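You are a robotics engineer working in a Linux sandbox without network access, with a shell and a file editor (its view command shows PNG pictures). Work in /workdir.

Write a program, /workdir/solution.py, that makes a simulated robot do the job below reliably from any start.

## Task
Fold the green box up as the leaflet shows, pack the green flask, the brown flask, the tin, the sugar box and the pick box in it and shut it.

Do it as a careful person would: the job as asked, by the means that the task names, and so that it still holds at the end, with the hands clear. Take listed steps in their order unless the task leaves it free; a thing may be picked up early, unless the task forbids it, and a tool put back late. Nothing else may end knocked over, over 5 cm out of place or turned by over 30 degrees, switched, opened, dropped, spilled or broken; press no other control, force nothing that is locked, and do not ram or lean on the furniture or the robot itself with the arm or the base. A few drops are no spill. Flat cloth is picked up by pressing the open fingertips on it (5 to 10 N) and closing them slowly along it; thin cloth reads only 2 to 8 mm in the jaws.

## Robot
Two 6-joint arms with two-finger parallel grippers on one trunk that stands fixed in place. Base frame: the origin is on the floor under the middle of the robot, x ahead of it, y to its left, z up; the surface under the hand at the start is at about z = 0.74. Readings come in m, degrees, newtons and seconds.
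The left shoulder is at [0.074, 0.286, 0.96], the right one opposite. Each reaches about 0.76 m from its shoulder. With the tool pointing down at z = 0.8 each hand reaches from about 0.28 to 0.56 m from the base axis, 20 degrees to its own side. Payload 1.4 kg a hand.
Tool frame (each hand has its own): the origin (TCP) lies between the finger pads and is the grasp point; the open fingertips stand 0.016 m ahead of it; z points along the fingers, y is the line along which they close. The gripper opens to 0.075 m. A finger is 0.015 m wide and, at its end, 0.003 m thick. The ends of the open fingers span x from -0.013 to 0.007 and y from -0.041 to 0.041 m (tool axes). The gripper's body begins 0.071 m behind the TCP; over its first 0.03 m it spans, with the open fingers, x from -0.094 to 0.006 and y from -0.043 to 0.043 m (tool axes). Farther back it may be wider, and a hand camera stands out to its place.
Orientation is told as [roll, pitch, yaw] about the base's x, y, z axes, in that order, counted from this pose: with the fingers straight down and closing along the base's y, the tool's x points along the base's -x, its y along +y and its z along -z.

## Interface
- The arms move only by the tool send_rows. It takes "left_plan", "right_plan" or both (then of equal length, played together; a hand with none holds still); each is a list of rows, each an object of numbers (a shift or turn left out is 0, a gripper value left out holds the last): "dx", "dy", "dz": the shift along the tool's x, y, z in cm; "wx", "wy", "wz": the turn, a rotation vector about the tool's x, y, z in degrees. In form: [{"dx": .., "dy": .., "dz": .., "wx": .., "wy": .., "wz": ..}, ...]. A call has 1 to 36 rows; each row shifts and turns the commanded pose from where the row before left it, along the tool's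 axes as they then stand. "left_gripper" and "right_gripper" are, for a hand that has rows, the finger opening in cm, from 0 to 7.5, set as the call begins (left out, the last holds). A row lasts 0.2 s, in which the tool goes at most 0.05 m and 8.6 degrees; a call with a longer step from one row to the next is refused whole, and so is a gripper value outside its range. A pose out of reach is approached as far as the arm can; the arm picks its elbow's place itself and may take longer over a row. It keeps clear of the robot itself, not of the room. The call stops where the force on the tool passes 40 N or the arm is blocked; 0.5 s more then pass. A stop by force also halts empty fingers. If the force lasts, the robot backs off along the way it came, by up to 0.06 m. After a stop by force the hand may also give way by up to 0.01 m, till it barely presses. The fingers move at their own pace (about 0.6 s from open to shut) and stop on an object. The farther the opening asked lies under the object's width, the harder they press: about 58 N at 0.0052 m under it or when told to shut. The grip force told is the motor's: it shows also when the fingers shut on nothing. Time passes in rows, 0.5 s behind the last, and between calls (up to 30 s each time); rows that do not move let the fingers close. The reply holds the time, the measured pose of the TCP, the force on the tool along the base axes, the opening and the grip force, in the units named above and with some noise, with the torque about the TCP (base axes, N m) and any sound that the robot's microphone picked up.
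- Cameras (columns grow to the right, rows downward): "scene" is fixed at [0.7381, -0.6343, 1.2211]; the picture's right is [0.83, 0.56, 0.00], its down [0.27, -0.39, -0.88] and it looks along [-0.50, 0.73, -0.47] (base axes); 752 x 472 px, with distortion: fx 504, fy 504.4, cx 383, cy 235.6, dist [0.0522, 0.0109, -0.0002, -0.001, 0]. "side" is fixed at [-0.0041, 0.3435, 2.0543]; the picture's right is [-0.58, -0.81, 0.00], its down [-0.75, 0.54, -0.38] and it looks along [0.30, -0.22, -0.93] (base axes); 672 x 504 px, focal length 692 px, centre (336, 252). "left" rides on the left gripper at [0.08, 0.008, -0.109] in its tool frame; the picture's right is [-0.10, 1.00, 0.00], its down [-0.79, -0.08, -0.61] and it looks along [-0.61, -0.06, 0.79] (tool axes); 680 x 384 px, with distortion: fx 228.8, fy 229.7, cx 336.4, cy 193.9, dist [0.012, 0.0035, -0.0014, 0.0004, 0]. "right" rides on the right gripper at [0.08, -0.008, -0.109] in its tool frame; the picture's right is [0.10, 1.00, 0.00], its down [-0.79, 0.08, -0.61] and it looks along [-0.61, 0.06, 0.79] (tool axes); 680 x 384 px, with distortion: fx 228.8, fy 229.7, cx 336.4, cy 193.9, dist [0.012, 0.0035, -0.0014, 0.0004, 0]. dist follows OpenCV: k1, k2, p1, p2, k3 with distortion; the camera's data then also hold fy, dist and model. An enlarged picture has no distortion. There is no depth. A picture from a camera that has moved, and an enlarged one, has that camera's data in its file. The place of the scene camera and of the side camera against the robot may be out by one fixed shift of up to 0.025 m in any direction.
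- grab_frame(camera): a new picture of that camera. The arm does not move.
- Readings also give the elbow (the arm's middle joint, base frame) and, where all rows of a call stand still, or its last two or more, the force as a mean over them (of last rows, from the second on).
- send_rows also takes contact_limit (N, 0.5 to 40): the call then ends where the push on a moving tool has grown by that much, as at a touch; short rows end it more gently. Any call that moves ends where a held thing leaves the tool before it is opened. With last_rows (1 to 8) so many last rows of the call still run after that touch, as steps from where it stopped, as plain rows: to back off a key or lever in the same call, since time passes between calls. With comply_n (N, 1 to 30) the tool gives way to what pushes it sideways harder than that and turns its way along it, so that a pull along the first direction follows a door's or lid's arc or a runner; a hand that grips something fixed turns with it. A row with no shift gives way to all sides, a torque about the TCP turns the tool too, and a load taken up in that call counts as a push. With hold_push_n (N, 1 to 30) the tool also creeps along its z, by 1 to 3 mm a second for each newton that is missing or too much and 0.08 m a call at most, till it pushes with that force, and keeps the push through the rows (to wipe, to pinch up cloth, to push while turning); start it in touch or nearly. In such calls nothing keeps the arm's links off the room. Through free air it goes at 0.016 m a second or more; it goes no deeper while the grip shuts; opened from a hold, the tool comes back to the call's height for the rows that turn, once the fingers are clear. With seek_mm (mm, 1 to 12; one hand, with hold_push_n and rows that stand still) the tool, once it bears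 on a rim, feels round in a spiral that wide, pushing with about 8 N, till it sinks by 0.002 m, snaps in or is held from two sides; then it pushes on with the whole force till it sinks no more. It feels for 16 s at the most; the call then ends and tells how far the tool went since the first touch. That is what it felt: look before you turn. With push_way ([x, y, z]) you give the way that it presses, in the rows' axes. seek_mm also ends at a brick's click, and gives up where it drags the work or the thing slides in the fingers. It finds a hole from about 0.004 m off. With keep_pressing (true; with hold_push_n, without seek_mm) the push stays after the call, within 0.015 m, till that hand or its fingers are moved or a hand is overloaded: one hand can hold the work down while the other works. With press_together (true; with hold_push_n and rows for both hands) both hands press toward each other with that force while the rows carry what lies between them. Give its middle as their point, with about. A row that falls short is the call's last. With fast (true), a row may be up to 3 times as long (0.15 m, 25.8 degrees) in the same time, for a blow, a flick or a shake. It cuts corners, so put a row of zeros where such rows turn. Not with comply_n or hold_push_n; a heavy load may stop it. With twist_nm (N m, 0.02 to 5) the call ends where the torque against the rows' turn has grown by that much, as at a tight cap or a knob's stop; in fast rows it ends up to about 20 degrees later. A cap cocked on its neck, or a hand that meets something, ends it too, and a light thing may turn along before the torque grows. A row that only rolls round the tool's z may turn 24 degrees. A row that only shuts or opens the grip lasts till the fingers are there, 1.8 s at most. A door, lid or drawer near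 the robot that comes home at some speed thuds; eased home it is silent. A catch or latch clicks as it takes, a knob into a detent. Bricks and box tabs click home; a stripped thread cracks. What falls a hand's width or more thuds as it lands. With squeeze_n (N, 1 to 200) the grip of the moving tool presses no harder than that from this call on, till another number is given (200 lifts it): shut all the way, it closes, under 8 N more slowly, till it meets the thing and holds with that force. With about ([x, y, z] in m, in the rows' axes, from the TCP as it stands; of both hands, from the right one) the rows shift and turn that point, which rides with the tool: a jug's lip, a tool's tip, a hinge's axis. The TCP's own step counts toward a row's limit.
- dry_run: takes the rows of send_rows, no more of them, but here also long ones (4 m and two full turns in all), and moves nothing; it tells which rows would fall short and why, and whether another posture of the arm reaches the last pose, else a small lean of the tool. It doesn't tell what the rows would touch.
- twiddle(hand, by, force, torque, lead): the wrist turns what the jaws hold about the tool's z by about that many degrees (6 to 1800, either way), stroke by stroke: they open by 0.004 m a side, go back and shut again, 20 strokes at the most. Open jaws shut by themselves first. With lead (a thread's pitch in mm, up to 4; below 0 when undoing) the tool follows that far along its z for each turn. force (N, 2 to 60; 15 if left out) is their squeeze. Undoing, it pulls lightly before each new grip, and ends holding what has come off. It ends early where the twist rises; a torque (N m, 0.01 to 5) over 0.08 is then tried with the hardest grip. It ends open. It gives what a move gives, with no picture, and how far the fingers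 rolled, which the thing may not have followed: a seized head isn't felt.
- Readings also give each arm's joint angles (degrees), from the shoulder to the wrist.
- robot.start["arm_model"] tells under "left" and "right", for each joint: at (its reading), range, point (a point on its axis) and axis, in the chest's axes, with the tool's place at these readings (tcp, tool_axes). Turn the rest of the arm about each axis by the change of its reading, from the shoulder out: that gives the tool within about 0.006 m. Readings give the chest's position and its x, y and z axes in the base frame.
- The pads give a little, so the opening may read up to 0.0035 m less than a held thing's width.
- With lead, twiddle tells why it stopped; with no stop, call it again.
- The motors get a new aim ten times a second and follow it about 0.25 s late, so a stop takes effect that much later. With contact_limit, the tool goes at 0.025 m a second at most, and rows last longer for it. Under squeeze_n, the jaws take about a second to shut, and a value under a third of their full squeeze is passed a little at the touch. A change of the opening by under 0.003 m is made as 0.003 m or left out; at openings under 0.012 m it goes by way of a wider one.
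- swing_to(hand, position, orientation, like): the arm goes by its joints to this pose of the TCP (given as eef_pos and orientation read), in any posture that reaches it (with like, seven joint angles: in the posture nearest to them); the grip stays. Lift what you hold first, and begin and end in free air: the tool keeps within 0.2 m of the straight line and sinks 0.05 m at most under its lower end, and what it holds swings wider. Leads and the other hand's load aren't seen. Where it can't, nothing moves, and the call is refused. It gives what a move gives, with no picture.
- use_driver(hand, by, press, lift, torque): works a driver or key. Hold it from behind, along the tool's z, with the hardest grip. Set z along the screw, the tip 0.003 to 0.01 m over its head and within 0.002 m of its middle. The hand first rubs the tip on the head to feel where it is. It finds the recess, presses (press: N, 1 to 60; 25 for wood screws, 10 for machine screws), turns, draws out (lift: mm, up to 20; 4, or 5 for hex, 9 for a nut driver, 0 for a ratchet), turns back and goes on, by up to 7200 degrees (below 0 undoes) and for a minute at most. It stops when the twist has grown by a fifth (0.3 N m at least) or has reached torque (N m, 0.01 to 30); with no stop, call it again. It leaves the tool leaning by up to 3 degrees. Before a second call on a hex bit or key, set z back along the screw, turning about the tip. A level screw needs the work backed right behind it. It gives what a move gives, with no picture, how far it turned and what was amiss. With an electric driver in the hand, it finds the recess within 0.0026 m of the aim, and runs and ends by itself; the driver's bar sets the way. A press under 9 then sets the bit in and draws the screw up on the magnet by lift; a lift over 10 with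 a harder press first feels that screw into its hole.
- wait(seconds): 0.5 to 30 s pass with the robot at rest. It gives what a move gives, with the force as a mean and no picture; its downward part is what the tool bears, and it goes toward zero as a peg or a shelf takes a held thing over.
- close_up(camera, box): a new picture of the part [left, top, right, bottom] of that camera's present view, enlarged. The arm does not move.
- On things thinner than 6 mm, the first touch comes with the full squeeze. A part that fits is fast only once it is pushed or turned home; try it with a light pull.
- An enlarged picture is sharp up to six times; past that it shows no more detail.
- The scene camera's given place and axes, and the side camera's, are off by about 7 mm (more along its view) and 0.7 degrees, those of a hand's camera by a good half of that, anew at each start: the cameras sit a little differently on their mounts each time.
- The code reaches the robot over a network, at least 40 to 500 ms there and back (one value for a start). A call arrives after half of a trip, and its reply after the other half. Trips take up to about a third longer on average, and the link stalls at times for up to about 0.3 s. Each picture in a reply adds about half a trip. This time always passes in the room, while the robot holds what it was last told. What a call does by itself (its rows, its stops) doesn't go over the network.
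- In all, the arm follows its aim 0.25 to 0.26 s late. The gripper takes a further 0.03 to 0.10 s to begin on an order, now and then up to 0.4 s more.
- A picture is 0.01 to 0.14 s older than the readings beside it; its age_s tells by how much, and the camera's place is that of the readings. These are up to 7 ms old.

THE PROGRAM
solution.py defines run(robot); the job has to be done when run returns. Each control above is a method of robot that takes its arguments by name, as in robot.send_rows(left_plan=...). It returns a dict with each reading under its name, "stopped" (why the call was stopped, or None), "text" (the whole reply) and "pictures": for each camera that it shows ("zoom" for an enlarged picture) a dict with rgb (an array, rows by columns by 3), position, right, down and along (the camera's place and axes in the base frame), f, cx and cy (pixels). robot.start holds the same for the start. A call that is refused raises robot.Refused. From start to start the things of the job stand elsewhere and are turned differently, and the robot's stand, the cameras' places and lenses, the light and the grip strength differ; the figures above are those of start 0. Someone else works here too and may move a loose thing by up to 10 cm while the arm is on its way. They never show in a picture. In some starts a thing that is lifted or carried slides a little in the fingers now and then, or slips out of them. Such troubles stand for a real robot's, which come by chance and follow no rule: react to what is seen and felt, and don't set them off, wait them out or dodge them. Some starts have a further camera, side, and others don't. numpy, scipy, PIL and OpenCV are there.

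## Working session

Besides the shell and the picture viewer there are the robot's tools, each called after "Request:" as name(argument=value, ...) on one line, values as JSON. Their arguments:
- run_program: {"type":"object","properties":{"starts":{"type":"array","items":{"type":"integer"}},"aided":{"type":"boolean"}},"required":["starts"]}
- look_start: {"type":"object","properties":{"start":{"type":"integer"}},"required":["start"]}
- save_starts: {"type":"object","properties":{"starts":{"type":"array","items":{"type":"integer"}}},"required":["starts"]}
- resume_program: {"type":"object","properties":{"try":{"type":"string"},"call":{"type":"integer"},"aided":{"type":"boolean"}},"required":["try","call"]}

Start 0 reads:
time_s: 0.0
left_eef_pos: [0.2711, 0.0402, 0.9525]
left_orientation: [-0.1, -0.8, -0.9]
left_wrist_force: [-0.2, 0.0, 0.6]
left_ft_torque: [0.01, 0.0, 0.01]
left_gripper_width: 0.0749
left_gripper_force: 0.0
left_joint angles: [45.8, 19.9, 0.0, 87.3, 72.2, 90.5, 45.0]
left_elbow: [0.1368, 0.2209, 1.208]
right_eef_pos: [0.308, -0.2463, 0.9882]
right_orientation: [0.7, 0.1, 0.3]
right_wrist_force: [-0.3, 0.5, -1.0]
right_ft_torque: [0.01, -0.02, 0.02]
right_gripper_width: 0.0749
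right_gripper_force: 0.0
right_joint angles: [10.1, 5.3, 0.0, 97.1, 77.5, 89.3, 9.8]
right_elbow: [0.1041, -0.2922, 1.2232]
chest position: [-0.0001, -0.0, 0.9601]
chest axes: [[1.0, -0.0004, 0.0], [0.0004, 1.0, 0.0], [0.0, 0.0, 1.0]]
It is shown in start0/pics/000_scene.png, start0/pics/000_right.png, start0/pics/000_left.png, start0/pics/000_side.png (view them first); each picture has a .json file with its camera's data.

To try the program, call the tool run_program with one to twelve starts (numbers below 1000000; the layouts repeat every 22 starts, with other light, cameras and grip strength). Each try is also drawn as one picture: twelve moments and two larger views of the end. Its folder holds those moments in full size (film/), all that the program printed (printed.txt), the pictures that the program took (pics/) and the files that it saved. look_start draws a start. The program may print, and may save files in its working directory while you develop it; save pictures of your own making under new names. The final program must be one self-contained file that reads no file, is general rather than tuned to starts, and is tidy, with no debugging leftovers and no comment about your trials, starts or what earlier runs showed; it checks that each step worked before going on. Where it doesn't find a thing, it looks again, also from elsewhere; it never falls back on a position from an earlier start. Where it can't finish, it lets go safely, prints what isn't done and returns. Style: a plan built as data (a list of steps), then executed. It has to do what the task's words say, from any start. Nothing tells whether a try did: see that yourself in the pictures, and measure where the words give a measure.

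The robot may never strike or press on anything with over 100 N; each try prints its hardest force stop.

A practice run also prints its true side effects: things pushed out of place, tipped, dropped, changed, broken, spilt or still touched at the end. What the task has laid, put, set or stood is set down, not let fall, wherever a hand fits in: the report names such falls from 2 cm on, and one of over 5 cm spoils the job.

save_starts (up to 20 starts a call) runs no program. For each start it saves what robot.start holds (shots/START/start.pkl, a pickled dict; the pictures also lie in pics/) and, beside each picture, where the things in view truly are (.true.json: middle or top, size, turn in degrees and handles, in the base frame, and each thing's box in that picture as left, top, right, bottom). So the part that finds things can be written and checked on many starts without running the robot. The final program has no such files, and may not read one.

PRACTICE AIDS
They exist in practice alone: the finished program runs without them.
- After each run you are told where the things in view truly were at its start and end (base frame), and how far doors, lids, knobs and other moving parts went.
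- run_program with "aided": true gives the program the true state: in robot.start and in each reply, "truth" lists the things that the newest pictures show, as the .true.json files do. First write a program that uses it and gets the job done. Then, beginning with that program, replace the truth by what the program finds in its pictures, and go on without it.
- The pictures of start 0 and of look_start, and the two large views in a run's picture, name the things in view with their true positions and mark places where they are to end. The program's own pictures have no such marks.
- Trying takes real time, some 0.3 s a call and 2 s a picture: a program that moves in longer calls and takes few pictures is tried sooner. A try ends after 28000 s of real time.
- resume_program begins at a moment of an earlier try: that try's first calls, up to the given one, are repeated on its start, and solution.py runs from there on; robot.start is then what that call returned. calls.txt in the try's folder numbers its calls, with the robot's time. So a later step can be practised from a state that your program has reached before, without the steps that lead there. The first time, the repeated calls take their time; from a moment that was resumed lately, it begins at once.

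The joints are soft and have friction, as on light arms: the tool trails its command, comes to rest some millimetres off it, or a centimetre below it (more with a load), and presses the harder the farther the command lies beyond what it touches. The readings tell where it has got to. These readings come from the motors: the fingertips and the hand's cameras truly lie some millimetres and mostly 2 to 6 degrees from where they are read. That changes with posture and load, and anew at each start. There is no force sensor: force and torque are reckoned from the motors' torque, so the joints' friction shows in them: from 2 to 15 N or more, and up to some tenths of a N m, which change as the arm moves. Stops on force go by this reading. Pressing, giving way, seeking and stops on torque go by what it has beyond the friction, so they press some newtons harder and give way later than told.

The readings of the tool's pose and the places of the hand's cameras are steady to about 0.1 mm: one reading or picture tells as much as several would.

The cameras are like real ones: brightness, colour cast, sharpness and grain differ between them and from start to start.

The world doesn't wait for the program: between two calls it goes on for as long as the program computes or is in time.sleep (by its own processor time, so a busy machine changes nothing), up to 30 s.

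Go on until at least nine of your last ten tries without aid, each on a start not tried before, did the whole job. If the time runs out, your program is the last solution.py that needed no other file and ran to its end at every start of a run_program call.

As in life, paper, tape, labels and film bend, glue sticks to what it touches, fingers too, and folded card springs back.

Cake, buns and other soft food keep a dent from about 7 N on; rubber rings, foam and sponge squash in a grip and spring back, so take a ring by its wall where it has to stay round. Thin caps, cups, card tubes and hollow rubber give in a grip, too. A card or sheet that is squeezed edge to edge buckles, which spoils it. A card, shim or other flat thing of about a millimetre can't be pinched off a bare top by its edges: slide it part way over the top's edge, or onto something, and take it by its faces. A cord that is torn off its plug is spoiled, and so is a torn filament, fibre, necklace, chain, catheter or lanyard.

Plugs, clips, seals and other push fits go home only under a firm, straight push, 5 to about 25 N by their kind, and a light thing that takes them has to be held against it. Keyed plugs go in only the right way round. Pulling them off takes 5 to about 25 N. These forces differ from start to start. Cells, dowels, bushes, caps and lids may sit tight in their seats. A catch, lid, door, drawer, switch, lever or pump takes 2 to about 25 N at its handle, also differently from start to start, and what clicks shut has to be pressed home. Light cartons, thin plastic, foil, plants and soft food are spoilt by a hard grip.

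```bash
cd /workdir; ls -laR . | head -50; cat start0/pics/*.json; nproc; free -g; python3 -c "import cv2, scipy, numpy; print(cv2.__version__, scipy.__version__, numpy.__version__)"; pip list 2>/dev/null
```

```text
.:
total 16
drwxr-xr-x  4 agent agent 4096 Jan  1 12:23 .
drwxr-xr-x 22 root  root  4096 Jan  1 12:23 ..
drwxr-xr-x  2 agent agent 4096 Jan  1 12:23 pics
drwxr-xr-x  3 agent agent 4096 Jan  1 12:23 start0

./pics:
total 8
drwxr-xr-x 2 agent agent 4096 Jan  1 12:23 .
drwxr-xr-x 4 agent agent 4096 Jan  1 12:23 ..

./start0:
total 12
drwxr-xr-x 3 agent agent 4096 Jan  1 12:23 .
drwxr-xr-x 4 agent agent 4096 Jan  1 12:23 ..
drwxr-xr-x 2 agent agent 4096 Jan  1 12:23 pics

./start0/pics:
total 1704
drwxr-xr-x 2 agent agent   4096 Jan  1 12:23 .
drwxr-xr-x 3 agent agent   4096 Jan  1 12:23 ..
-rw-r--r-- 1 agent agent    277 Jan  1  1970 000_left.json
-rw-r--r-- 1 agent agent 311502 Jan  1  1970 000_left.png
-rw-r--r-- 1 agent agent    270 Jan  1  1970 000_right.json
-rw-r--r-- 1 agent agent 369793 Jan  1  1970 000_right.png
-rw-r--r-- 1 agent agent    275 Jan  1  1970 000_scene.json
-rw-r--r-- 1 agent agent 529909 Jan  1  1970 000_scene.png
-rw-r--r-- 1 agent agent    200 Jan  1  1970 000_side.json
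-rw-r--r-- 1 agent agent 496209 Jan  1  1970 000_side.png
{"position": [0.1895, 0.0489, 1.0594], "right": [0.1133, 0.9935, -0.0004], "down": [0.7763, -0.0883, 0.6242], "along": [0.6201, -0.0711, -0.7813], "f": 228.8, "cx": 336.4, "cy": 193.9, "fy": 229.7, "dist": [0.012, 0.0035, -0.0014, 0.0004, 0], "model": "radial", "age_s": 0.031}{"position": [0.228, -0.2554, 1.099], "right": [-0.102, 0.9947, 0.0132], "down": [0.7867, 0.0726, 0.613], "along": [0.6089, 0.0729, -0.79], "f": 228.8, "cx": 336.4, "cy": 193.9, "fy": 229.7, "dist": [0.012, 0.0035, -0.0014, 0.0004, 0], "model": "radial", "age_s": 0.023}{"position": [0.7381, -0.6343, 1.2211], "right": [0.8264, 0.5631, 0.0], "down": [0.267, -0.3919, -0.8804], "along": [-0.4958, 0.7276, -0.4742], "f": 504.0, "cx": 383.0, "cy": 235.6, "fy": 504.4, "dist": [0.0522, 0.0109, -0.0002, -0.001, 0], "model": "radial", "age_s": 0.049}{"position": [-0.0041, 0.3435, 2.0543], "right": [-0.5834, -0.8122, 0.0], "down": [-0.7528, 0.5408, -0.3753], "along": [0.3048, -0.2189, -0.9269], "f": 692.4, "cx": 336.0, "cy": 252.0, "age_s": 0.036}2
               total        used        free      shared  buff/cache   available
Mem:               3           0           3           0           0           3
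Swap:              0           0           0
4.12.0 1.16.1 2.3.5
```

View /workdir/start0/pics/000_scene.png

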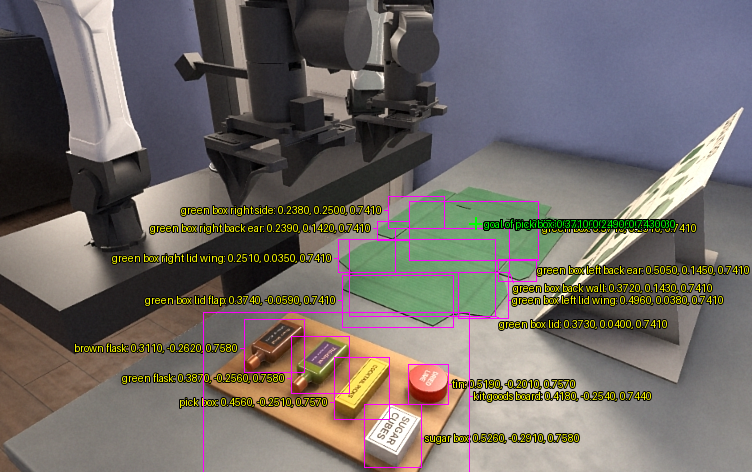

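View /workdir/start0/pics/000_side.png

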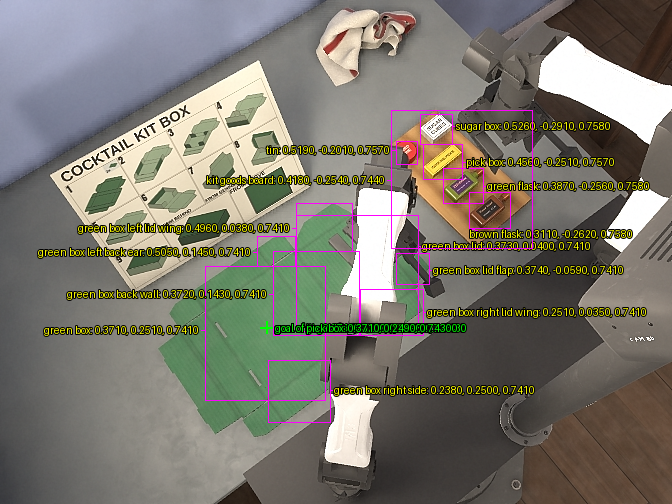

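View /workdir/start0/pics/000_left.png

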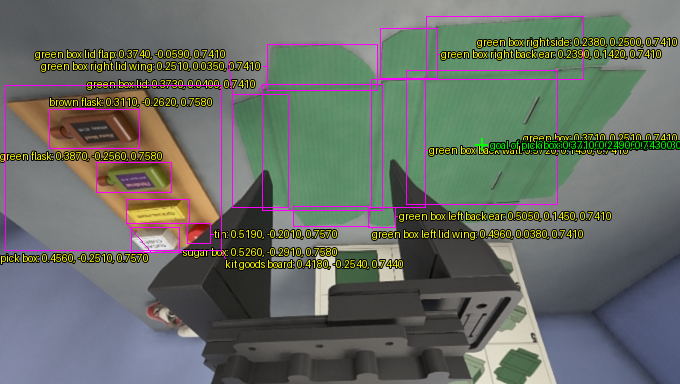

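View /workdir/start0/pics/000_right.png

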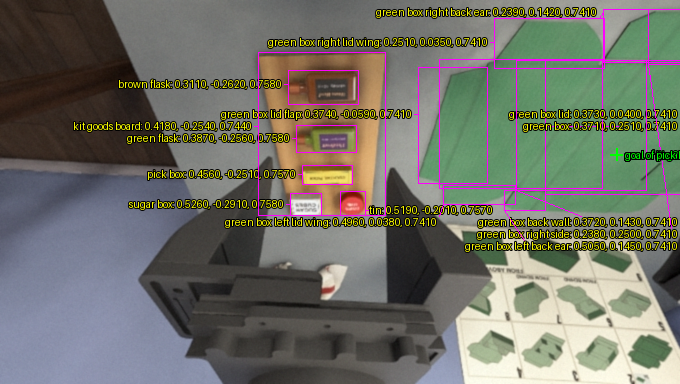

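Request:
save_starts(starts=[0,1,2,3,4,5,6,7,8,9,10,11,12,13,14,15,16,17,18,19])

```text
shots/0: start.pkl, pics/000_scene.true.json, pics/000_right.true.json, pics/000_left.true.json, pics/000_side.true.json
shots/1: start.pkl, pics/000_scene.true.json, pics/000_right.true.json, pics/000_left.true.json, pics/000_side.true.json
shots/2: start.pkl, pics/000_scene.true.json, pics/000_right.true.json, pics/000_left.true.json, pics/000_side.true.json
shots/3: start.pkl, pics/000_scene.true.json, pics/000_right.true.json, pics/000_left.true.json, pics/000_side.true.json
shots/4: start.pkl, pics/000_scene.true.json, pics/000_right.true.json, pics/000_left.true.json, pics/000_side.true.json
shots/5: start.pkl, pics/000_scene.true.json, pics/000_right.true.json, pics/000_left.true.json, pics/000_side.true.json
shots/6: start.pkl, pics/000_scene.true.json, pics/000_right.true.json, pics/000_left.true.json, pics/000_side.true.json
shots/7: start.pkl, pics/000_scene.true.json, pics/000_right.true.json, pics/000_left.true.json, pics/000_side.true.json
shots/8: start.pkl, pics/000_scene.true.json, pics/000_right.true.json, pics/000_left.true.json, pics/000_side.true.json
shots/9: start.pkl, pics/000_scene.true.json, pics/000_right.true.json, pics/000_left.true.json, pics/000_side.true.json
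shots/10: start.pkl, pics/000_scene.true.json, pics/000_right.true.json, pics/000_left.true.json, pics/000_side.true.json
shots/11: start.pkl, pics/000_scene.true.json, pics/000_right.true.json, pics/000_left.true.json, pics/000_side.true.json
shots/12: start.pkl, pics/000_scene.true.json, pics/000_right.true.json, pics/000_left.true.json, pics/000_side.true.json
shots/13: start.pkl, pics/000_scene.true.json, pics/000_right.true.json, pics/000_left.true.json, pics/000_side.true.json
shots/14: start.pkl, pics/000_scene.true.json, pics/000_right.true.json, pics/000_left.true.json, pics/000_side.true.json
shots/15: start.pkl, pics/000_scene.true.json, pics/000_right.true.json, pics/000_left.true.json, pics/000_side.true.json
shots/16: start.pkl, pics/000_scene.true.json, pics/000_right.true.json, pics/000_left.true.json, pics/000_side.true.json
shots/17: start.pkl, pics/000_scene.true.json, pics/000_right.true.json, pics/000_left.true.json, pics/000_side.true.json
shots/18: start.pkl, pics/000_scene.true.json, pics/000_right.true.json, pics/000_left.true.json, pics/000_side.true.json
shots/19: start.pkl, pics/000_scene.true.json, pics/000_right.true.json, pics/000_left.true.json, pics/000_side.true.json
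```

```bash
cd /workdir; cat > solution.py <<'EOF'
import pickle
def run(robot):
    s = robot.start
    print({k:v for k,v in s.items() if k!='pictures'})
    r = robot.close_up(camera="side", box=[40,50,330,300])
    print(r['text'])
    r = robot.close_up(camera="side", box=[40,100,200,230])
    r = robot.close_up(camera="side", box=[150,50,310,180])
    r = robot.close_up(camera="side", box=[80,170,240,300])
    r = robot.close_up(camera="side", box=[170,120,330,250])
    r = robot.close_up(camera="side", box=[140,230,340,450])
    r = robot.close_up(camera="scene", box=[320,160,590,340])
EOF
```

```text
(no output)
```

Request:
run_program(starts=[0], aided=true)

```text
start 0: the program ran to its end; ended at 1 s after 7 calls; force stops 0; side effects: none; picture: runs/002_start0/film.png
truly, at the start (base frame, m): green box middle [0.371, 0.251, 0.741], turned -179.0 degrees; green flask middle [0.387, -0.256, 0.758], turned -86.0 degrees; green box inside top [0.371, 0.249, 0.743], turned -179.0 degrees; brown flask middle [0.311, -0.262, 0.758], turned -86.0 degrees; tin middle [0.519, -0.201, 0.757], turned -86.0 degrees; sugar box middle [0.526, -0.291, 0.758], turned -86.0 degrees; pick box middle [0.456, -0.251, 0.757], turned -86.0 degrees; green box right lid wing middle [0.251, 0.035, 0.741], turned to 0.0 degrees (shut 90.0, open 0.0); green box lid middle [0.373, 0.04, 0.741], turned to 0.0 degrees (shut 90.0, open 0.0); green box right back ear middle [0.239, 0.142, 0.741], turned to 0.0 degrees (shut 90.0, open 0.0); green box back wall middle [0.372, 0.143, 0.741], turned to -0.0 degrees (shut 90.0, open 0.0); green box lid flap middle [0.374, -0.059, 0.741], turned to 0.0 degrees (shut 90.0, open 0.0); kit goods board middle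 [0.418, -0.254, 0.744], turned -86.0 degrees; green box right side middle [0.238, 0.25, 0.741], turned to 0.0 degrees (shut 90.0, open 0.0); green box left lid wing middle [0.496, 0.038, 0.741], turned to 0.0 degrees (shut 90.0, open 0.0); green box left back ear middle [0.505, 0.145, 0.741], turned to 0.0 degrees (shut 90.0, open 0.0)
truly, at the end (base frame, m): green box middle [0.371, 0.251, 0.741], turned -179.0 degrees; green flask middle [0.387, -0.256, 0.758], turned -86.0 degrees; green box inside top [0.371, 0.249, 0.743], turned -179.0 degrees; brown flask middle [0.311, -0.262, 0.758], turned -86.0 degrees; tin middle [0.519, -0.201, 0.757], turned -86.0 degrees; sugar box middle [0.526, -0.291, 0.758], turned -86.0 degrees; pick box middle [0.456, -0.251, 0.757], turned -86.0 degrees; green box right lid wing middle [0.251, 0.035, 0.741], turned to 0.0 degrees (shut 90.0, open 0.0); green box lid middle [0.373, 0.04, 0.741], turned to 0.0 degrees (shut 90.0, open 0.0); green box right back ear middle [0.239, 0.142, 0.741], turned to 0.0 degrees (shut 90.0, open 0.0); green box back wall middle [0.372, 0.143, 0.741], turned to -0.0 degrees (shut 90.0, open 0.0); green box lid flap middle [0.374, -0.059, 0.741], turned to 0.0 degrees (shut 90.0, open 0.0); kit goods board middle [0.418, -0.254, 0.744], turned -86.0 degrees; green box right side middle [0.238, 0.25, 0.741], turned to 0.0 degrees (shut 90.0, open 0.0); green box left lid wing middle [0.496, 0.038, 0.741], turned to 0.0 degrees (shut 90.0, open 0.0); green box left back ear middle [0.505, 0.145, 0.741], turned to 0.0 degrees (shut 90.0, open 0.0)
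truly, parts that move: green box right lid wing turns from 90 (shut) to 0 (open) degrees: 0 at the start, 0 to 0 on the way, 0 at the end; green box lid turns from 90 (shut) to 0 (open) degrees: 0 at the start, 0 to 0 on the way, 0 at the end; green box right back ear turns from 90 (shut) to 0 (open) degrees: 0 at the start, 0 to 0 on the way, 0 at the end; green box back wall turns from 90 (shut) to 0 (open) degrees: -0 at the start, -0 to -0 on the way, -0 at the end; green box lid flap turns from 90 (shut) to 0 (open) degrees: 0 at the start, 0 to 0 on the way, 0 at the end; green box right side turns from 90 (shut) to 0 (open) degrees: 0 at the start, 0 to 0 on the way, 0 at the end; green box left lid wing turns from 90 (shut) to 0 (open) degrees: 0 at the start, 0 to 0 on the way, 0 at the end; green box left back ear turns from 90 (shut) to 0 (open) degrees: 0 at the start, 0 to 0 on the way, 0 at the end
]}, {'name': 'green box lid flap', 'centre': [0.374, -0.059, 0.741], 'handles': [[0.374, -0.074, 0.741]], 'moves': 'turns', 'axis': [-1.0, -0.01, 0.0], 'pivot': [0.374, -0.037, 0.741], 'now': 0.0, 'shut_open': [90.0, 0.0]}, {'name': 'kit goods board', 'centre': [0.418, -0.254, 0.744], 'size': [0.17, 0.29, 0.008], 'yaw': -86.0, 'tilt': 0, 'foot_top_z': [0.74, 0.748]}, {'name': 'green box right side', 'centre': [0.238, 0.25, 0.741], 'moves': 'turns', 'axis': [-0.01, 1.0, 0.0], 'pivot': [0.264, 0.25, 0.741], 'now': 0.0, 'shut_open': [90.0, 0.0]}, {'name': 'green box left lid wing', 'centre': [0.496, 0.038, 0.741], 'handles': [[0.512, 0.026, 0.741]], 'moves': 'turns', 'axis': [0.01, -1.0, 0.0], 'pivot': [0.475, 0.041, 0.741], 'now': 0.0, 'shut_open': [90.0, 0.0]}, {'name': 'green box left back ear', 'centre': [0.505, 0.145, 0.741], 'handles': [[0.495, 0.122, 0.741]],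 'moves': 'turns', 'axis': [-1.0, -0.01, 0.0], 'pivot': [0.506, 0.174, 0.741], 'now': 0.0, 'shut_open': [90.0, 0.0]}], 'arm_model': {'left': {'at': [45.83, 19.88, 0.0, 87.27, 72.18, 90.5, 44.98], 'range': [[-148.0, 173.0], [-88.0, 118.0], [0.0, 0.0], [2.0, 175.0], [-88.0, 88.0], [2.0, 178.0], [-118.0, 118.0]], 'point': [[0.06, 0.3, -0.0409], [0.0739, 0.2856, 0.0], [0.0739, 0.2856, 0.0], [0.1365, 0.2212, 0.2483], [0.3119, 0.0406, 0.2333], [0.3401, 0.0117, 0.1598], [0.3131, 0.04, 0.124]], 'axis': [[0.0, 0.0, -1.0], [0.7172, 0.6968, 0.0], [0.0, 0.0, 0.0], [0.7172, 0.6968, 0.0], [0.7172, 0.6968, 0.0], [0.6968, -0.7172, 0.0116], [-0.0144, 0.0022, 0.9999]], 'slides': [False, False, False, False, False, False, False], 'tcp': [0.271, 0.0403, -0.0076], 'tool_axes': [[-0.9998, 0.0148, -0.0144], [0.0148, 0.9999, -0.002], [0.0144, -0.0022, -0.9999]]}, 'right': {'at': [10.09, 5.33, 0.0, 97.13, 77.46, 89.25, 9.75], 'range': [[-148.0, 173.0], [-88.0, 118.0], [0.0, 0.0], [2.0, 175.0], [-88.0, 88.0], [2.0, 178.0], [-118.0, 118.0]], 'point': [[0.06, -0.3, -0.0409], [0.0797, -0.2965, 0.0], [0.0797, -0.2965, 0.0], [0.1038, -0.2922, 0.2629], [0.3521, -0.248, 0.2686], [0.3911, -0.2411, 0.1946], [0.3522, -0.2476, 0.1593]], 'axis': [[0.0, 0.0, 1.0], [-0.1752, 0.9845, 0.0], [0.0, 0.0, 0.0], [-0.1752, 0.9845, 0.0], [-0.1752, 0.9845, 0.0], [-0.9845, -0.1752, -0.0013], [-0.001, 0.013, -0.9999]], 'slides': [False, False, False, False, False, False, False], 'tcp': [0.308, -0.2461, 0.0283], 'tool_axes': [[-1.0, -0.0059, 0.0009], [-0.0059, 0.9999, 0.013], [-0.001, 0.013, -0.9999]]}}}
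2.02 times; it has an f, cx and cy of its own
```

```bash
cd /workdir; ls -R runs | head -50; cat runs/002_start0/printed.txt; cat runs/002_start0/calls.txt; ls shots/*/pics | head -60; python3 -m json.tool shots/0/pics/000_side.true.json | tr -d ' \n'
```

```text
runs:
002_start0

runs/002_start0:
calls.txt
film
film.png
pics
printed.txt
solution.py

runs/002_start0/film:
00_0s.png
01_0s.png
02_0s.png
03_0s.png
04_0s.png
05_0s.png
06_1s.png
07_1s.png
08_1s.png
09_1s.png
10_1s.png
11_1s.png

runs/002_start0/pics:
000_left.json
000_left.png
000_right.json
000_right.png
000_scene.json
000_scene.png
000_side.json
000_side.png
001_zoom.json
001_zoom.png
002_zoom.json
002_zoom.png
003_zoom.json
003_zoom.png
004_zoom.json
004_zoom.png
005_zoom.json
005_zoom.png
006_zoom.json
006_zoom.png
007_zoom.json
007_zoom.png
{'stopped': None, 'text': 'time_s: 0.0\nleft_eef_pos: [0.2711, 0.0402, 0.9525]\nleft_orientation: [-0.1, -0.8, -0.9]\nleft_wrist_force: [-0.2, 0.0, 0.6]\nleft_ft_torque: [0.01, 0.0, 0.01]\nleft_gripper_width: 0.0749\nleft_gripper_force: 0.0\nleft_joint angles: [45.8, 19.9, 0.0, 87.3, 72.2, 90.5, 45.0]\nleft_elbow: [0.1368, 0.2209, 1.208]\nright_eef_pos: [0.308, -0.2463, 0.9882]\nright_orientation: [0.7, 0.1, 0.3]\nright_wrist_force: [-0.3, 0.5, -1.0]\nright_ft_torque: [0.01, -0.02, 0.02]\nright_gripper_width: 0.0749\nright_gripper_force: 0.0\nright_joint angles: [10.1, 5.3, 0.0, 97.1, 77.5, 89.3, 9.8]\nright_elbow: [0.1041, -0.2922, 1.2232]\nchest position: [-0.0001, -0.0, 0.9601]\nchest axes: [[1.0, -0.0004, 0.0], [0.0004, 1.0, 0.0], [0.0, 0.0, 1.0]]', 'time_s': 0.0, 'left_eef_pos': [0.2711, 0.0402, 0.9525], 'left_orientation': [-0.1, -0.8, -0.9], 'left_wrist_force': [-0.2, 0.0, 0.6], 'left_ft_torque': [0.01, 0.0, 0.01], 'left_gripper_width': 0.0749, 'left_gripper_force':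 0.0, 'left_joint angles': [45.8, 19.9, 0.0, 87.3, 72.2, 90.5, 45.0], 'left_elbow': [0.1368, 0.2209, 1.208], 'right_eef_pos': [0.308, -0.2463, 0.9882], 'right_orientation': [0.7, 0.1, 0.3], 'right_wrist_force': [-0.3, 0.5, -1.0], 'right_ft_torque': [0.01, -0.02, 0.02], 'right_gripper_width': 0.0749, 'right_gripper_force': 0.0, 'right_joint angles': [10.1, 5.3, 0.0, 97.1, 77.5, 89.3, 9.8], 'right_elbow': [0.1041, -0.2922, 1.2232], 'chest position': [-0.0001, -0.0, 0.9601], 'chest axes': [[1.0, -0.0004, 0.0], [0.0004, 1.0, 0.0], [0.0, 0.0, 1.0]], 'truth': [{'name': 'green box', 'centre': [0.371, 0.251, 0.741], 'size': [0.213, 0.163, 0.003], 'yaw': -179.0, 'tilt': 0, 'foot_top_z': [0.74, 0.743]}, {'name': 'green flask', 'centre': [0.387, -0.256, 0.758], 'size': [0.094, 0.04, 0.02], 'yaw': -86.0, 'tilt': 0, 'foot_top_z': [0.748, 0.768]}, {'name': 'green box inside', 'top': [0.371, 0.249, 0.743], 'size': [0.186, 0.126], 'yaw': -179.0}, {'name': 'brown flask', 'centre': [0.311, -0.262, 0.758], 'size': [0.094, 0.04, 0.02], 'yaw': -86.0, 'tilt': 0, 'foot_top_z': [0.748, 0.768]}, {'name': 'tin', 'centre': [0.519, -0.201, 0.757], 'size': [0.049, 0.049, 0.019], 'yaw': -86.0, 'tilt': 0, 'foot_top_z': [0.748, 0.767]}, {'name': 'sugar box', 'centre': [0.526, -0.291, 0.758], 'size': [0.056, 0.04, 0.02], 'yaw': -86.0, 'tilt': 0, 'foot_top_z': [0.748, 0.768]}, {'name': 'pick box', 'centre': [0.456, -0.251, 0.757], 'size': [0.085, 0.028, 0.018], 'yaw': -86.0, 'tilt': 0, 'foot_top_z': [0.748, 0.766]}, {'name': 'green box right lid wing', 'centre': [0.251, 0.035, 0.741], 'handles': [[0.234, 0.022, 0.741]], 'moves': 'turns', 'axis': [-0.01, 1.0, 0.0], 'pivot': [0.271, 0.039, 0.741], 'now': 0.0, 'shut_open': [90.0, 0.0]}, {'name': 'green box lid', 'centre': [0.373, 0.04, 0.741], 'moves': 'turns',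 'axis': [-1.0, -0.01, 0.0], 'pivot': [0.372, 0.116, 0.741], 'now': 0.0, 'shut_open': [90.0, 0.0]}, {'name': 'green box right back ear', 'centre': [0.239, 0.142, 0.741], 'handles': [[0.244, 0.119, 0.741]], 'moves': 'turns', 'axis': [-1.0, -0.01, 0.0], 'pivot': [0.238, 0.171, 0.741], 'now': 0.0, 'shut_open': [90.0, 0.0]}, {'name': 'green box back wall', 'centre': [0.372, 0.143, 0.741], 'moves': 'turns', 'axis': [-1.0, -0.01, 0.0], 'pivot': [0.372, 0.169, 0.741], 'now': -0.0, 'shut_open': [90.0, 0.0]}, {'name': 'green box lid flap', 'centre': [0.374, -0.059, 0.741], 'handles': [[0.374, -0.074, 0.741]], 'moves': 'turns', 'axis': [-1.0, -0.01, 0.0], 'pivot': [0.374, -0.037, 0.741], 'now': 0.0, 'shut_open': [90.0, 0.0]}, {'name': 'kit goods board', 'centre': [0.418, -0.254, 0.744], 'size': [0.17, 0.29, 0.008], 'yaw': -86.0, 'tilt': 0, 'foot_top_z': [0.74, 0.748]}, {'name': 'green box right side', 'centre': [0.238, 0.25, 0.741], 'moves': 'turns', 'axis': [-0.01, 1.0, 0.0], 'pivot': [0.264, 0.25, 0.741], 'now': 0.0, 'shut_open': [90.0, 0.0]}, {'name': 'green box left lid wing', 'centre': [0.496, 0.038, 0.741], 'handles': [[0.512, 0.026, 0.741]], 'moves': 'turns', 'axis': [0.01, -1.0, 0.0], 'pivot': [0.475, 0.041, 0.741], 'now': 0.0, 'shut_open': [90.0, 0.0]}, {'name': 'green box left back ear', 'centre': [0.505, 0.145, 0.741], 'handles': [[0.495, 0.122, 0.741]], 'moves': 'turns', 'axis': [-1.0, -0.01, 0.0], 'pivot': [0.506, 0.174, 0.741], 'now': 0.0, 'shut_open': [90.0, 0.0]}], 'arm_model': {'left': {'at': [45.83, 19.88, 0.0, 87.27, 72.18, 90.5, 44.98], 'range': [[-148.0, 173.0], [-88.0, 118.0], [0.0, 0.0], [2.0, 175.0], [-88.0, 88.0], [2.0, 178.0], [-118.0, 118.0]], 'point': [[0.06, 0.3, -0.0409], [0.0739, 0.2856, 0.0], [0.0739, 0.2856, 0.0], [0.1365, 0.2212, 0.2483], [0.3119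, 0.0406, 0.2333], [0.3401, 0.0117, 0.1598], [0.3131, 0.04, 0.124]], 'axis': [[0.0, 0.0, -1.0], [0.7172, 0.6968, 0.0], [0.0, 0.0, 0.0], [0.7172, 0.6968, 0.0], [0.7172, 0.6968, 0.0], [0.6968, -0.7172, 0.0116], [-0.0144, 0.0022, 0.9999]], 'slides': [False, False, False, False, False, False, False], 'tcp': [0.271, 0.0403, -0.0076], 'tool_axes': [[-0.9998, 0.0148, -0.0144], [0.0148, 0.9999, -0.002], [0.0144, -0.0022, -0.9999]]}, 'right': {'at': [10.09, 5.33, 0.0, 97.13, 77.46, 89.25, 9.75], 'range': [[-148.0, 173.0], [-88.0, 118.0], [0.0, 0.0], [2.0, 175.0], [-88.0, 88.0], [2.0, 178.0], [-118.0, 118.0]], 'point': [[0.06, -0.3, -0.0409], [0.0797, -0.2965, 0.0], [0.0797, -0.2965, 0.0], [0.1038, -0.2922, 0.2629], [0.3521, -0.248, 0.2686], [0.3911, -0.2411, 0.1946], [0.3522, -0.2476, 0.1593]], 'axis': [[0.0, 0.0, 1.0], [-0.1752, 0.9845, 0.0], [0.0, 0.0, 0.0], [-0.1752, 0.9845, 0.0], [-0.1752, 0.9845, 0.0], [-0.9845, -0.1752, -0.0013], [-0.001, 0.013, -0.9999]], 'slides': [False, False, False, False, False, False, False], 'tcp': [0.308, -0.2461, 0.0283], 'tool_axes': [[-1.0, -0.0059, 0.0009], [-0.0059, 0.9999, 0.013], [-0.001, 0.013, -0.9999]]}}}
2.02 times; it has an f, cx and cy of its own
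1 0.1 s close_up
2 0.3 s close_up
3 0.5 s close_up
4 0.7 s close_up
5 0.8 s close_up
6 1.0 s close_up
7 1.2 s close_up
shots/0/pics:
000_left.json
000_left.png
000_left.true.json
000_right.json
000_right.png
000_right.true.json
000_scene.json
000_scene.png
000_scene.true.json
000_side.json
000_side.png
000_side.true.json

shots/1/pics:
000_left.json
000_left.png
000_left.true.json
000_right.json
000_right.png
000_right.true.json
000_scene.json
000_scene.png
000_scene.true.json
000_side.json
000_side.png
000_side.true.json

shots/10/pics:
000_left.json
000_left.png
000_left.true.json
000_right.json
000_right.png
000_right.true.json
000_scene.json
000_scene.png
000_scene.true.json
000_side.json
000_side.png
000_side.true.json

shots/11/pics:
000_left.json
000_left.png
000_left.true.json
000_right.json
000_right.png
000_right.true.json
000_scene.json
000_scene.png
000_scene.true.json
000_side.json
000_side.png
000_side.true.json

shots/12/pics:
000_left.json
000_left.png
000_left.true.json
{"time_s":0.0,"things":[{"name":"greenbox","centre":[0.371,0.251,0.741],"size":[0.213,0.163,0.003],"yaw":-179.0,"tilt":0,"foot_top_z":[0.74,0.743],"box":[205,266,325,400]},{"name":"greenflask","centre":[0.387,-0.256,0.758],"size":[0.094,0.04,0.02],"yaw":-86.0,"tilt":0,"foot_top_z":[0.748,0.768],"box":[443,168,483,203]},{"name":"greenboxinside","top":[0.371,0.249,0.743],"size":[0.186,0.126],"yaw":-179.0},{"name":"brownflask","centre":[0.311,-0.262,0.758],"size":[0.094,0.04,0.02],"yaw":-86.0,"tilt":0,"foot_top_z":[0.748,0.768],"box":[469,192,510,228]},{"name":"tin","centre":[0.519,-0.201,0.757],"size":[0.049,0.049,0.019],"yaw":-86.0,"tilt":0,"foot_top_z":[0.748,0.767],"box":[396,141,417,164]},{"name":"sugarbox","centre":[0.526,-0.291,0.758],"size":[0.056,0.04,0.02],"yaw":-86.0,"tilt":0,"foot_top_z":[0.748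,0.768],"box":[420,114,452,144]},{"name":"pickbox","centre":[0.456,-0.251,0.757],"size":[0.085,0.028,0.018],"yaw":-86.0,"tilt":0,"foot_top_z":[0.748,0.766],"box":[423,144,462,179]},{"name":"greenboxrightlidwing","centre":[0.251,0.035,0.741],"handles":[[0.234,0.022,0.741]],"moves":"turns","axis":[-0.01,1.0,0.0],"pivot":[0.271,0.039,0.741],"now":0.0,"shut_open":[90.0,0.0],"box":[360,289,423,335]},{"name":"greenboxlid","centre":[0.373,0.04,0.741],"moves":"turns","axis":[-1.0,-0.01,0.0],"pivot":[0.372,0.116,0.741],"now":0.0,"shut_open":[90.0,0.0],"box":[296,215,418,331]},{"name":"greenboxrightbackear","centre":[0.239,0.142,0.741],"handles":[[0.244,0.119,0.741]],"moves":"turns","axis":[-1.0,-0.01,0.0],"pivot":[0.238,0.171,0.741],"now":0.0,"shut_open":[90.0,0.0]},{"name":"greenboxbackwall","centre":[0.372,0.143,0.741],"moves":"turns","axis":[-1.0,-0.01,0.0],"pivot":[0.372,0.169,0.741],"now":-0.0,"shut_open":[90.0,0.0],"box":[273,251,359,335]},{"name":"greenboxlidflap","centre":[0.374,-0.059,0.741],"handles":[[0.374,-0.074,0.741]],"moves":"turns","axis":[-1.0,-0.01,0.0],"pivot":[0.374,-0.037,0.741],"now":0.0,"shut_open":[90.0,0.0],"box":[396,253,429,284]},{"name":"kitgoodsboard","centre":[0.418,-0.254,0.744],"size":[0.17,0.29,0.008],"yaw":-86.0,"tilt":0,"foot_top_z":[0.74,0.748],"box":[391,110,532,248]},{"name":"greenboxrightside","centre":[0.238,0.25,0.741],"moves":"turns","axis":[-0.01,1.0,0.0],"pivot":[0.264,0.25,0.741],"now":0.0,"shut_open":[90.0,0.0],"box":[268,360,330,422]},{"name":"greenboxleftlidwing","centre":[0.496,0.038,0.741],"handles":[[0.512,0.026,0.741]],"moves":"turns","axis":[0.01,-1.0,0.0],"pivot":[0.475,0.041,0.741],"now":0.0,"shut_open":[90.0,0.0],"box":[296,203,352,251]},{"name":"greenboxleftbackear","centre":[0.505,0.145,0.741],"handles":[[0.495,0.122,0.741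]],"moves":"turns","axis":[-1.0,-0.01,0.0],"pivot":[0.506,0.174,0.741],"now":0.0,"shut_open":[90.0,0.0],"box":[257,236,295,266]}]}
```

View /workdir/runs/002_start0/pics/001_zoom.png

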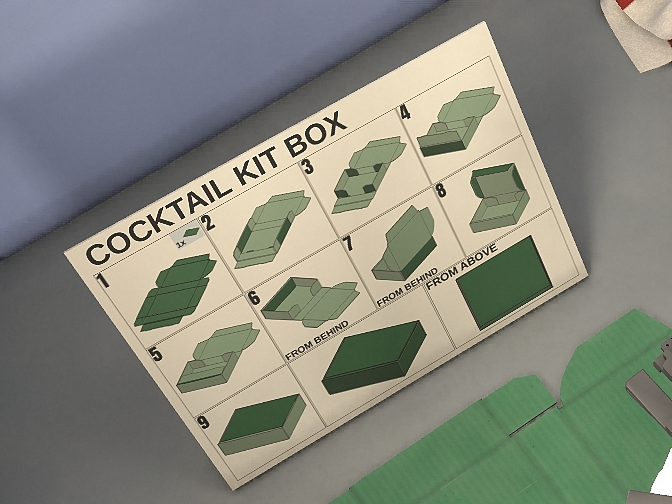

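View /workdir/runs/002_start0/pics/002_zoom.png

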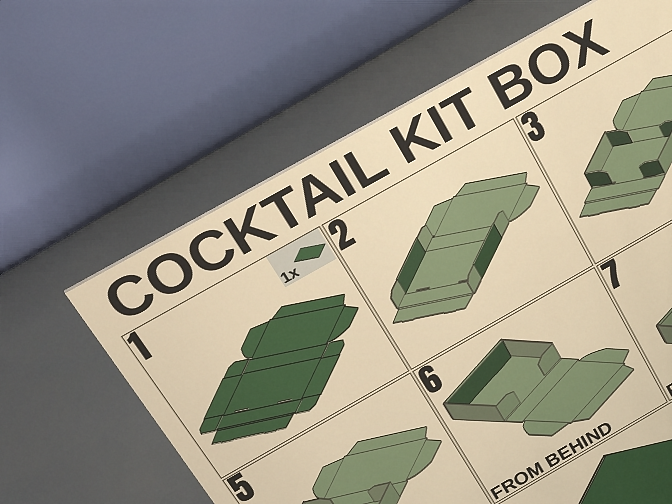

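View /workdir/runs/002_start0/pics/003_zoom.png

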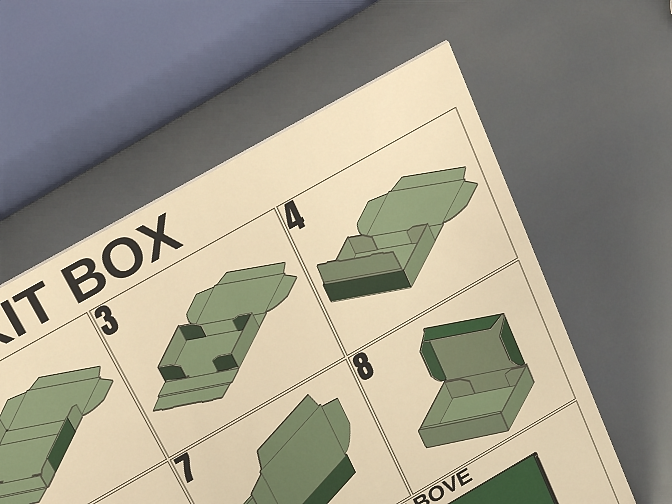

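View /workdir/runs/002_start0/pics/004_zoom.png

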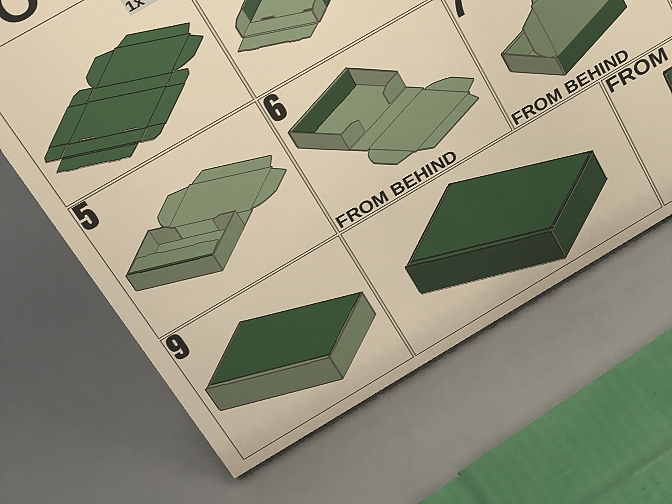

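View /workdir/runs/002_start0/pics/005_zoom.png

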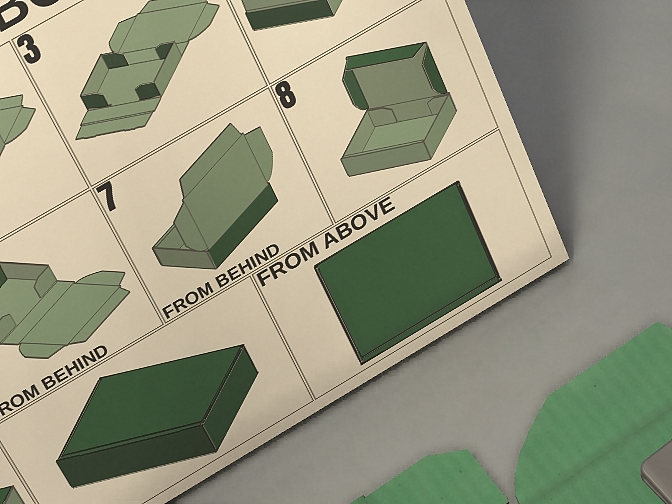

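View /workdir/runs/002_start0/pics/006_zoom.png

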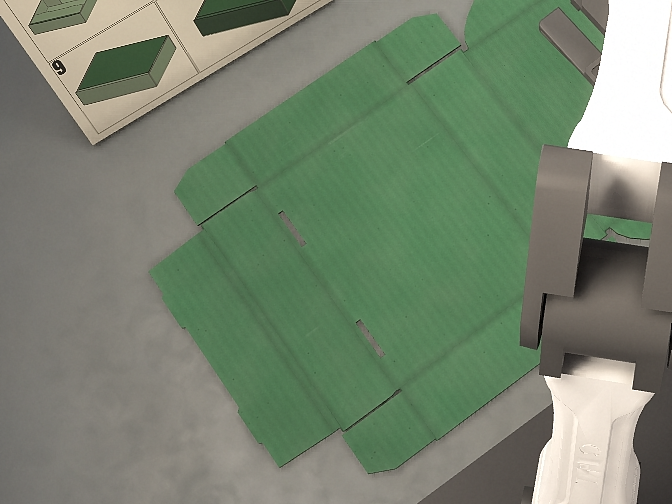

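View /workdir/runs/002_start0/pics/007_zoom.png

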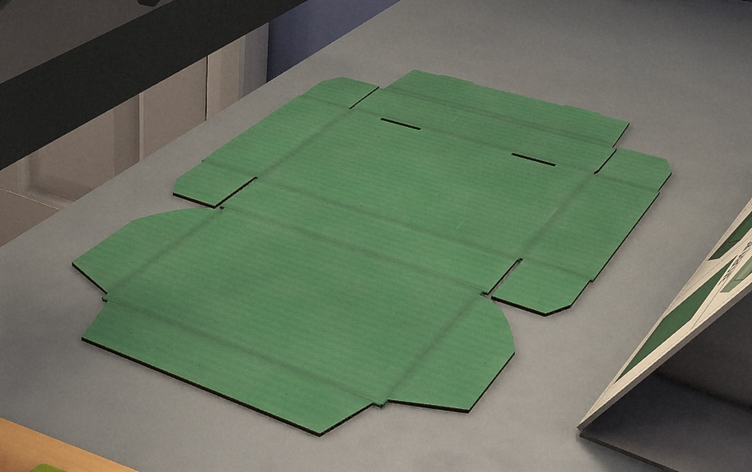

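```bash
cd /workdir; cat > /tmp/a.py <<'EOF'
import pickle, json, glob, numpy as np, cv2
ims=[]
parts={}
for s in range(20):
    d=pickle.load(open(f'shots/{s}/start.pkl','rb'))
    T={}
    for f in glob.glob(f'shots/{s}/pics/*.true.json'):
        for t in json.load(open(f))['things']: T[t['name']]=t
    b=T['green box']
    print(s, list(d['pictures']), 'box',b['centre'],b['size'],b['yaw'],'board',T['kit goods board']['centre'],T['kit goods board']['yaw'], 'chest',d['chest position'], 'scene', np.round(d['pictures']['scene']['position'],2), d['pictures']['scene']['rgb'].shape)
    print('    ',[ (n,T[n]['centre'],T[n]['size'],T[n]['yaw']) for n in ['green flask','brown flask','tin','sugar box','pick box'] if n in T])
    a=np.radians(b['yaw']); R=np.array([[np.cos(a),np.sin(a),0],[-np.sin(a),np.cos(a),0],[0,0,1]])
    for n,t in T.items():
        if 'pivot' in t:
            parts.setdefault(n,[]).append((s,R@(np.array(t['pivot'])-b['centre']),R@(np.array(t['centre'])-b['centre']),R@np.array(t['axis']),t['shut_open'],[R@(np.array(h)-b['centre']) for h in t.get('handles',[])]))
    ims.append(cv2.resize(d['pictures']['scene']['rgb'],(470,295)))
    others=[n for n in T if not n.startswith('green box')]
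    print('    ',others)
for n,v in parts.items():
    print(n,len(v),'pivot',np.round(np.mean([x[1] for x in v],0),4),np.round(np.std([x[1] for x in v],0),4),'centre',np.round(np.mean([x[2] for x in v],0),4),'axis',np.round(np.mean([x[3] for x in v],0),2),v[0][4],np.round(np.mean([x[5] for x in v],0),4))
M=np.vstack([np.hstack(ims[i*4:i*4+4]) for i in range(5)])
cv2.imwrite('pics/all_scene.png',M[:,:,::-1])
EOF
python3 /tmp/a.py
```

```text
0 ['scene', 'right', 'left', 'side'] box [0.371, 0.251, 0.741] [0.213, 0.163, 0.003] -179.0 board [0.418, -0.254, 0.744] -86.0 chest [-0.0001, -0.0, 0.9601] scene [ 0.74 -0.63  1.22] (472, 752, 3)
     [('green flask', [0.387, -0.256, 0.758], [0.094, 0.04, 0.02], -86.0), ('brown flask', [0.311, -0.262, 0.758], [0.094, 0.04, 0.02], -86.0), ('tin', [0.519, -0.201, 0.757], [0.049, 0.049, 0.019], -86.0), ('sugar box', [0.526, -0.291, 0.758], [0.056, 0.04, 0.02], -86.0), ('pick box', [0.456, -0.251, 0.757], [0.085, 0.028, 0.018], -86.0)]
     ['green flask', 'brown flask', 'tin', 'sugar box', 'pick box', 'kit goods board']Traceback (most recent call last):
  File "/tmp/a.py", line 10, in <module>
    print(s, list(d['pictures']), 'box',b['centre'],b['size'],b['yaw'],'board',T['kit goods board']['centre'],T['kit goods board']['yaw'], 'chest',d['chest position'], 'scene', np.round(d['pictures']['scene']['position'],2), d['pictures']['scene']['rgb'].shape)
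                                                                               ~^^^^^^^^^^^^^^^^^^^
KeyError: 'kit goods board'
```

View /workdir/pics/all_scene.png

```text
The path /workdir/pics/all_scene.png does not exist. Please provide a valid path.
```

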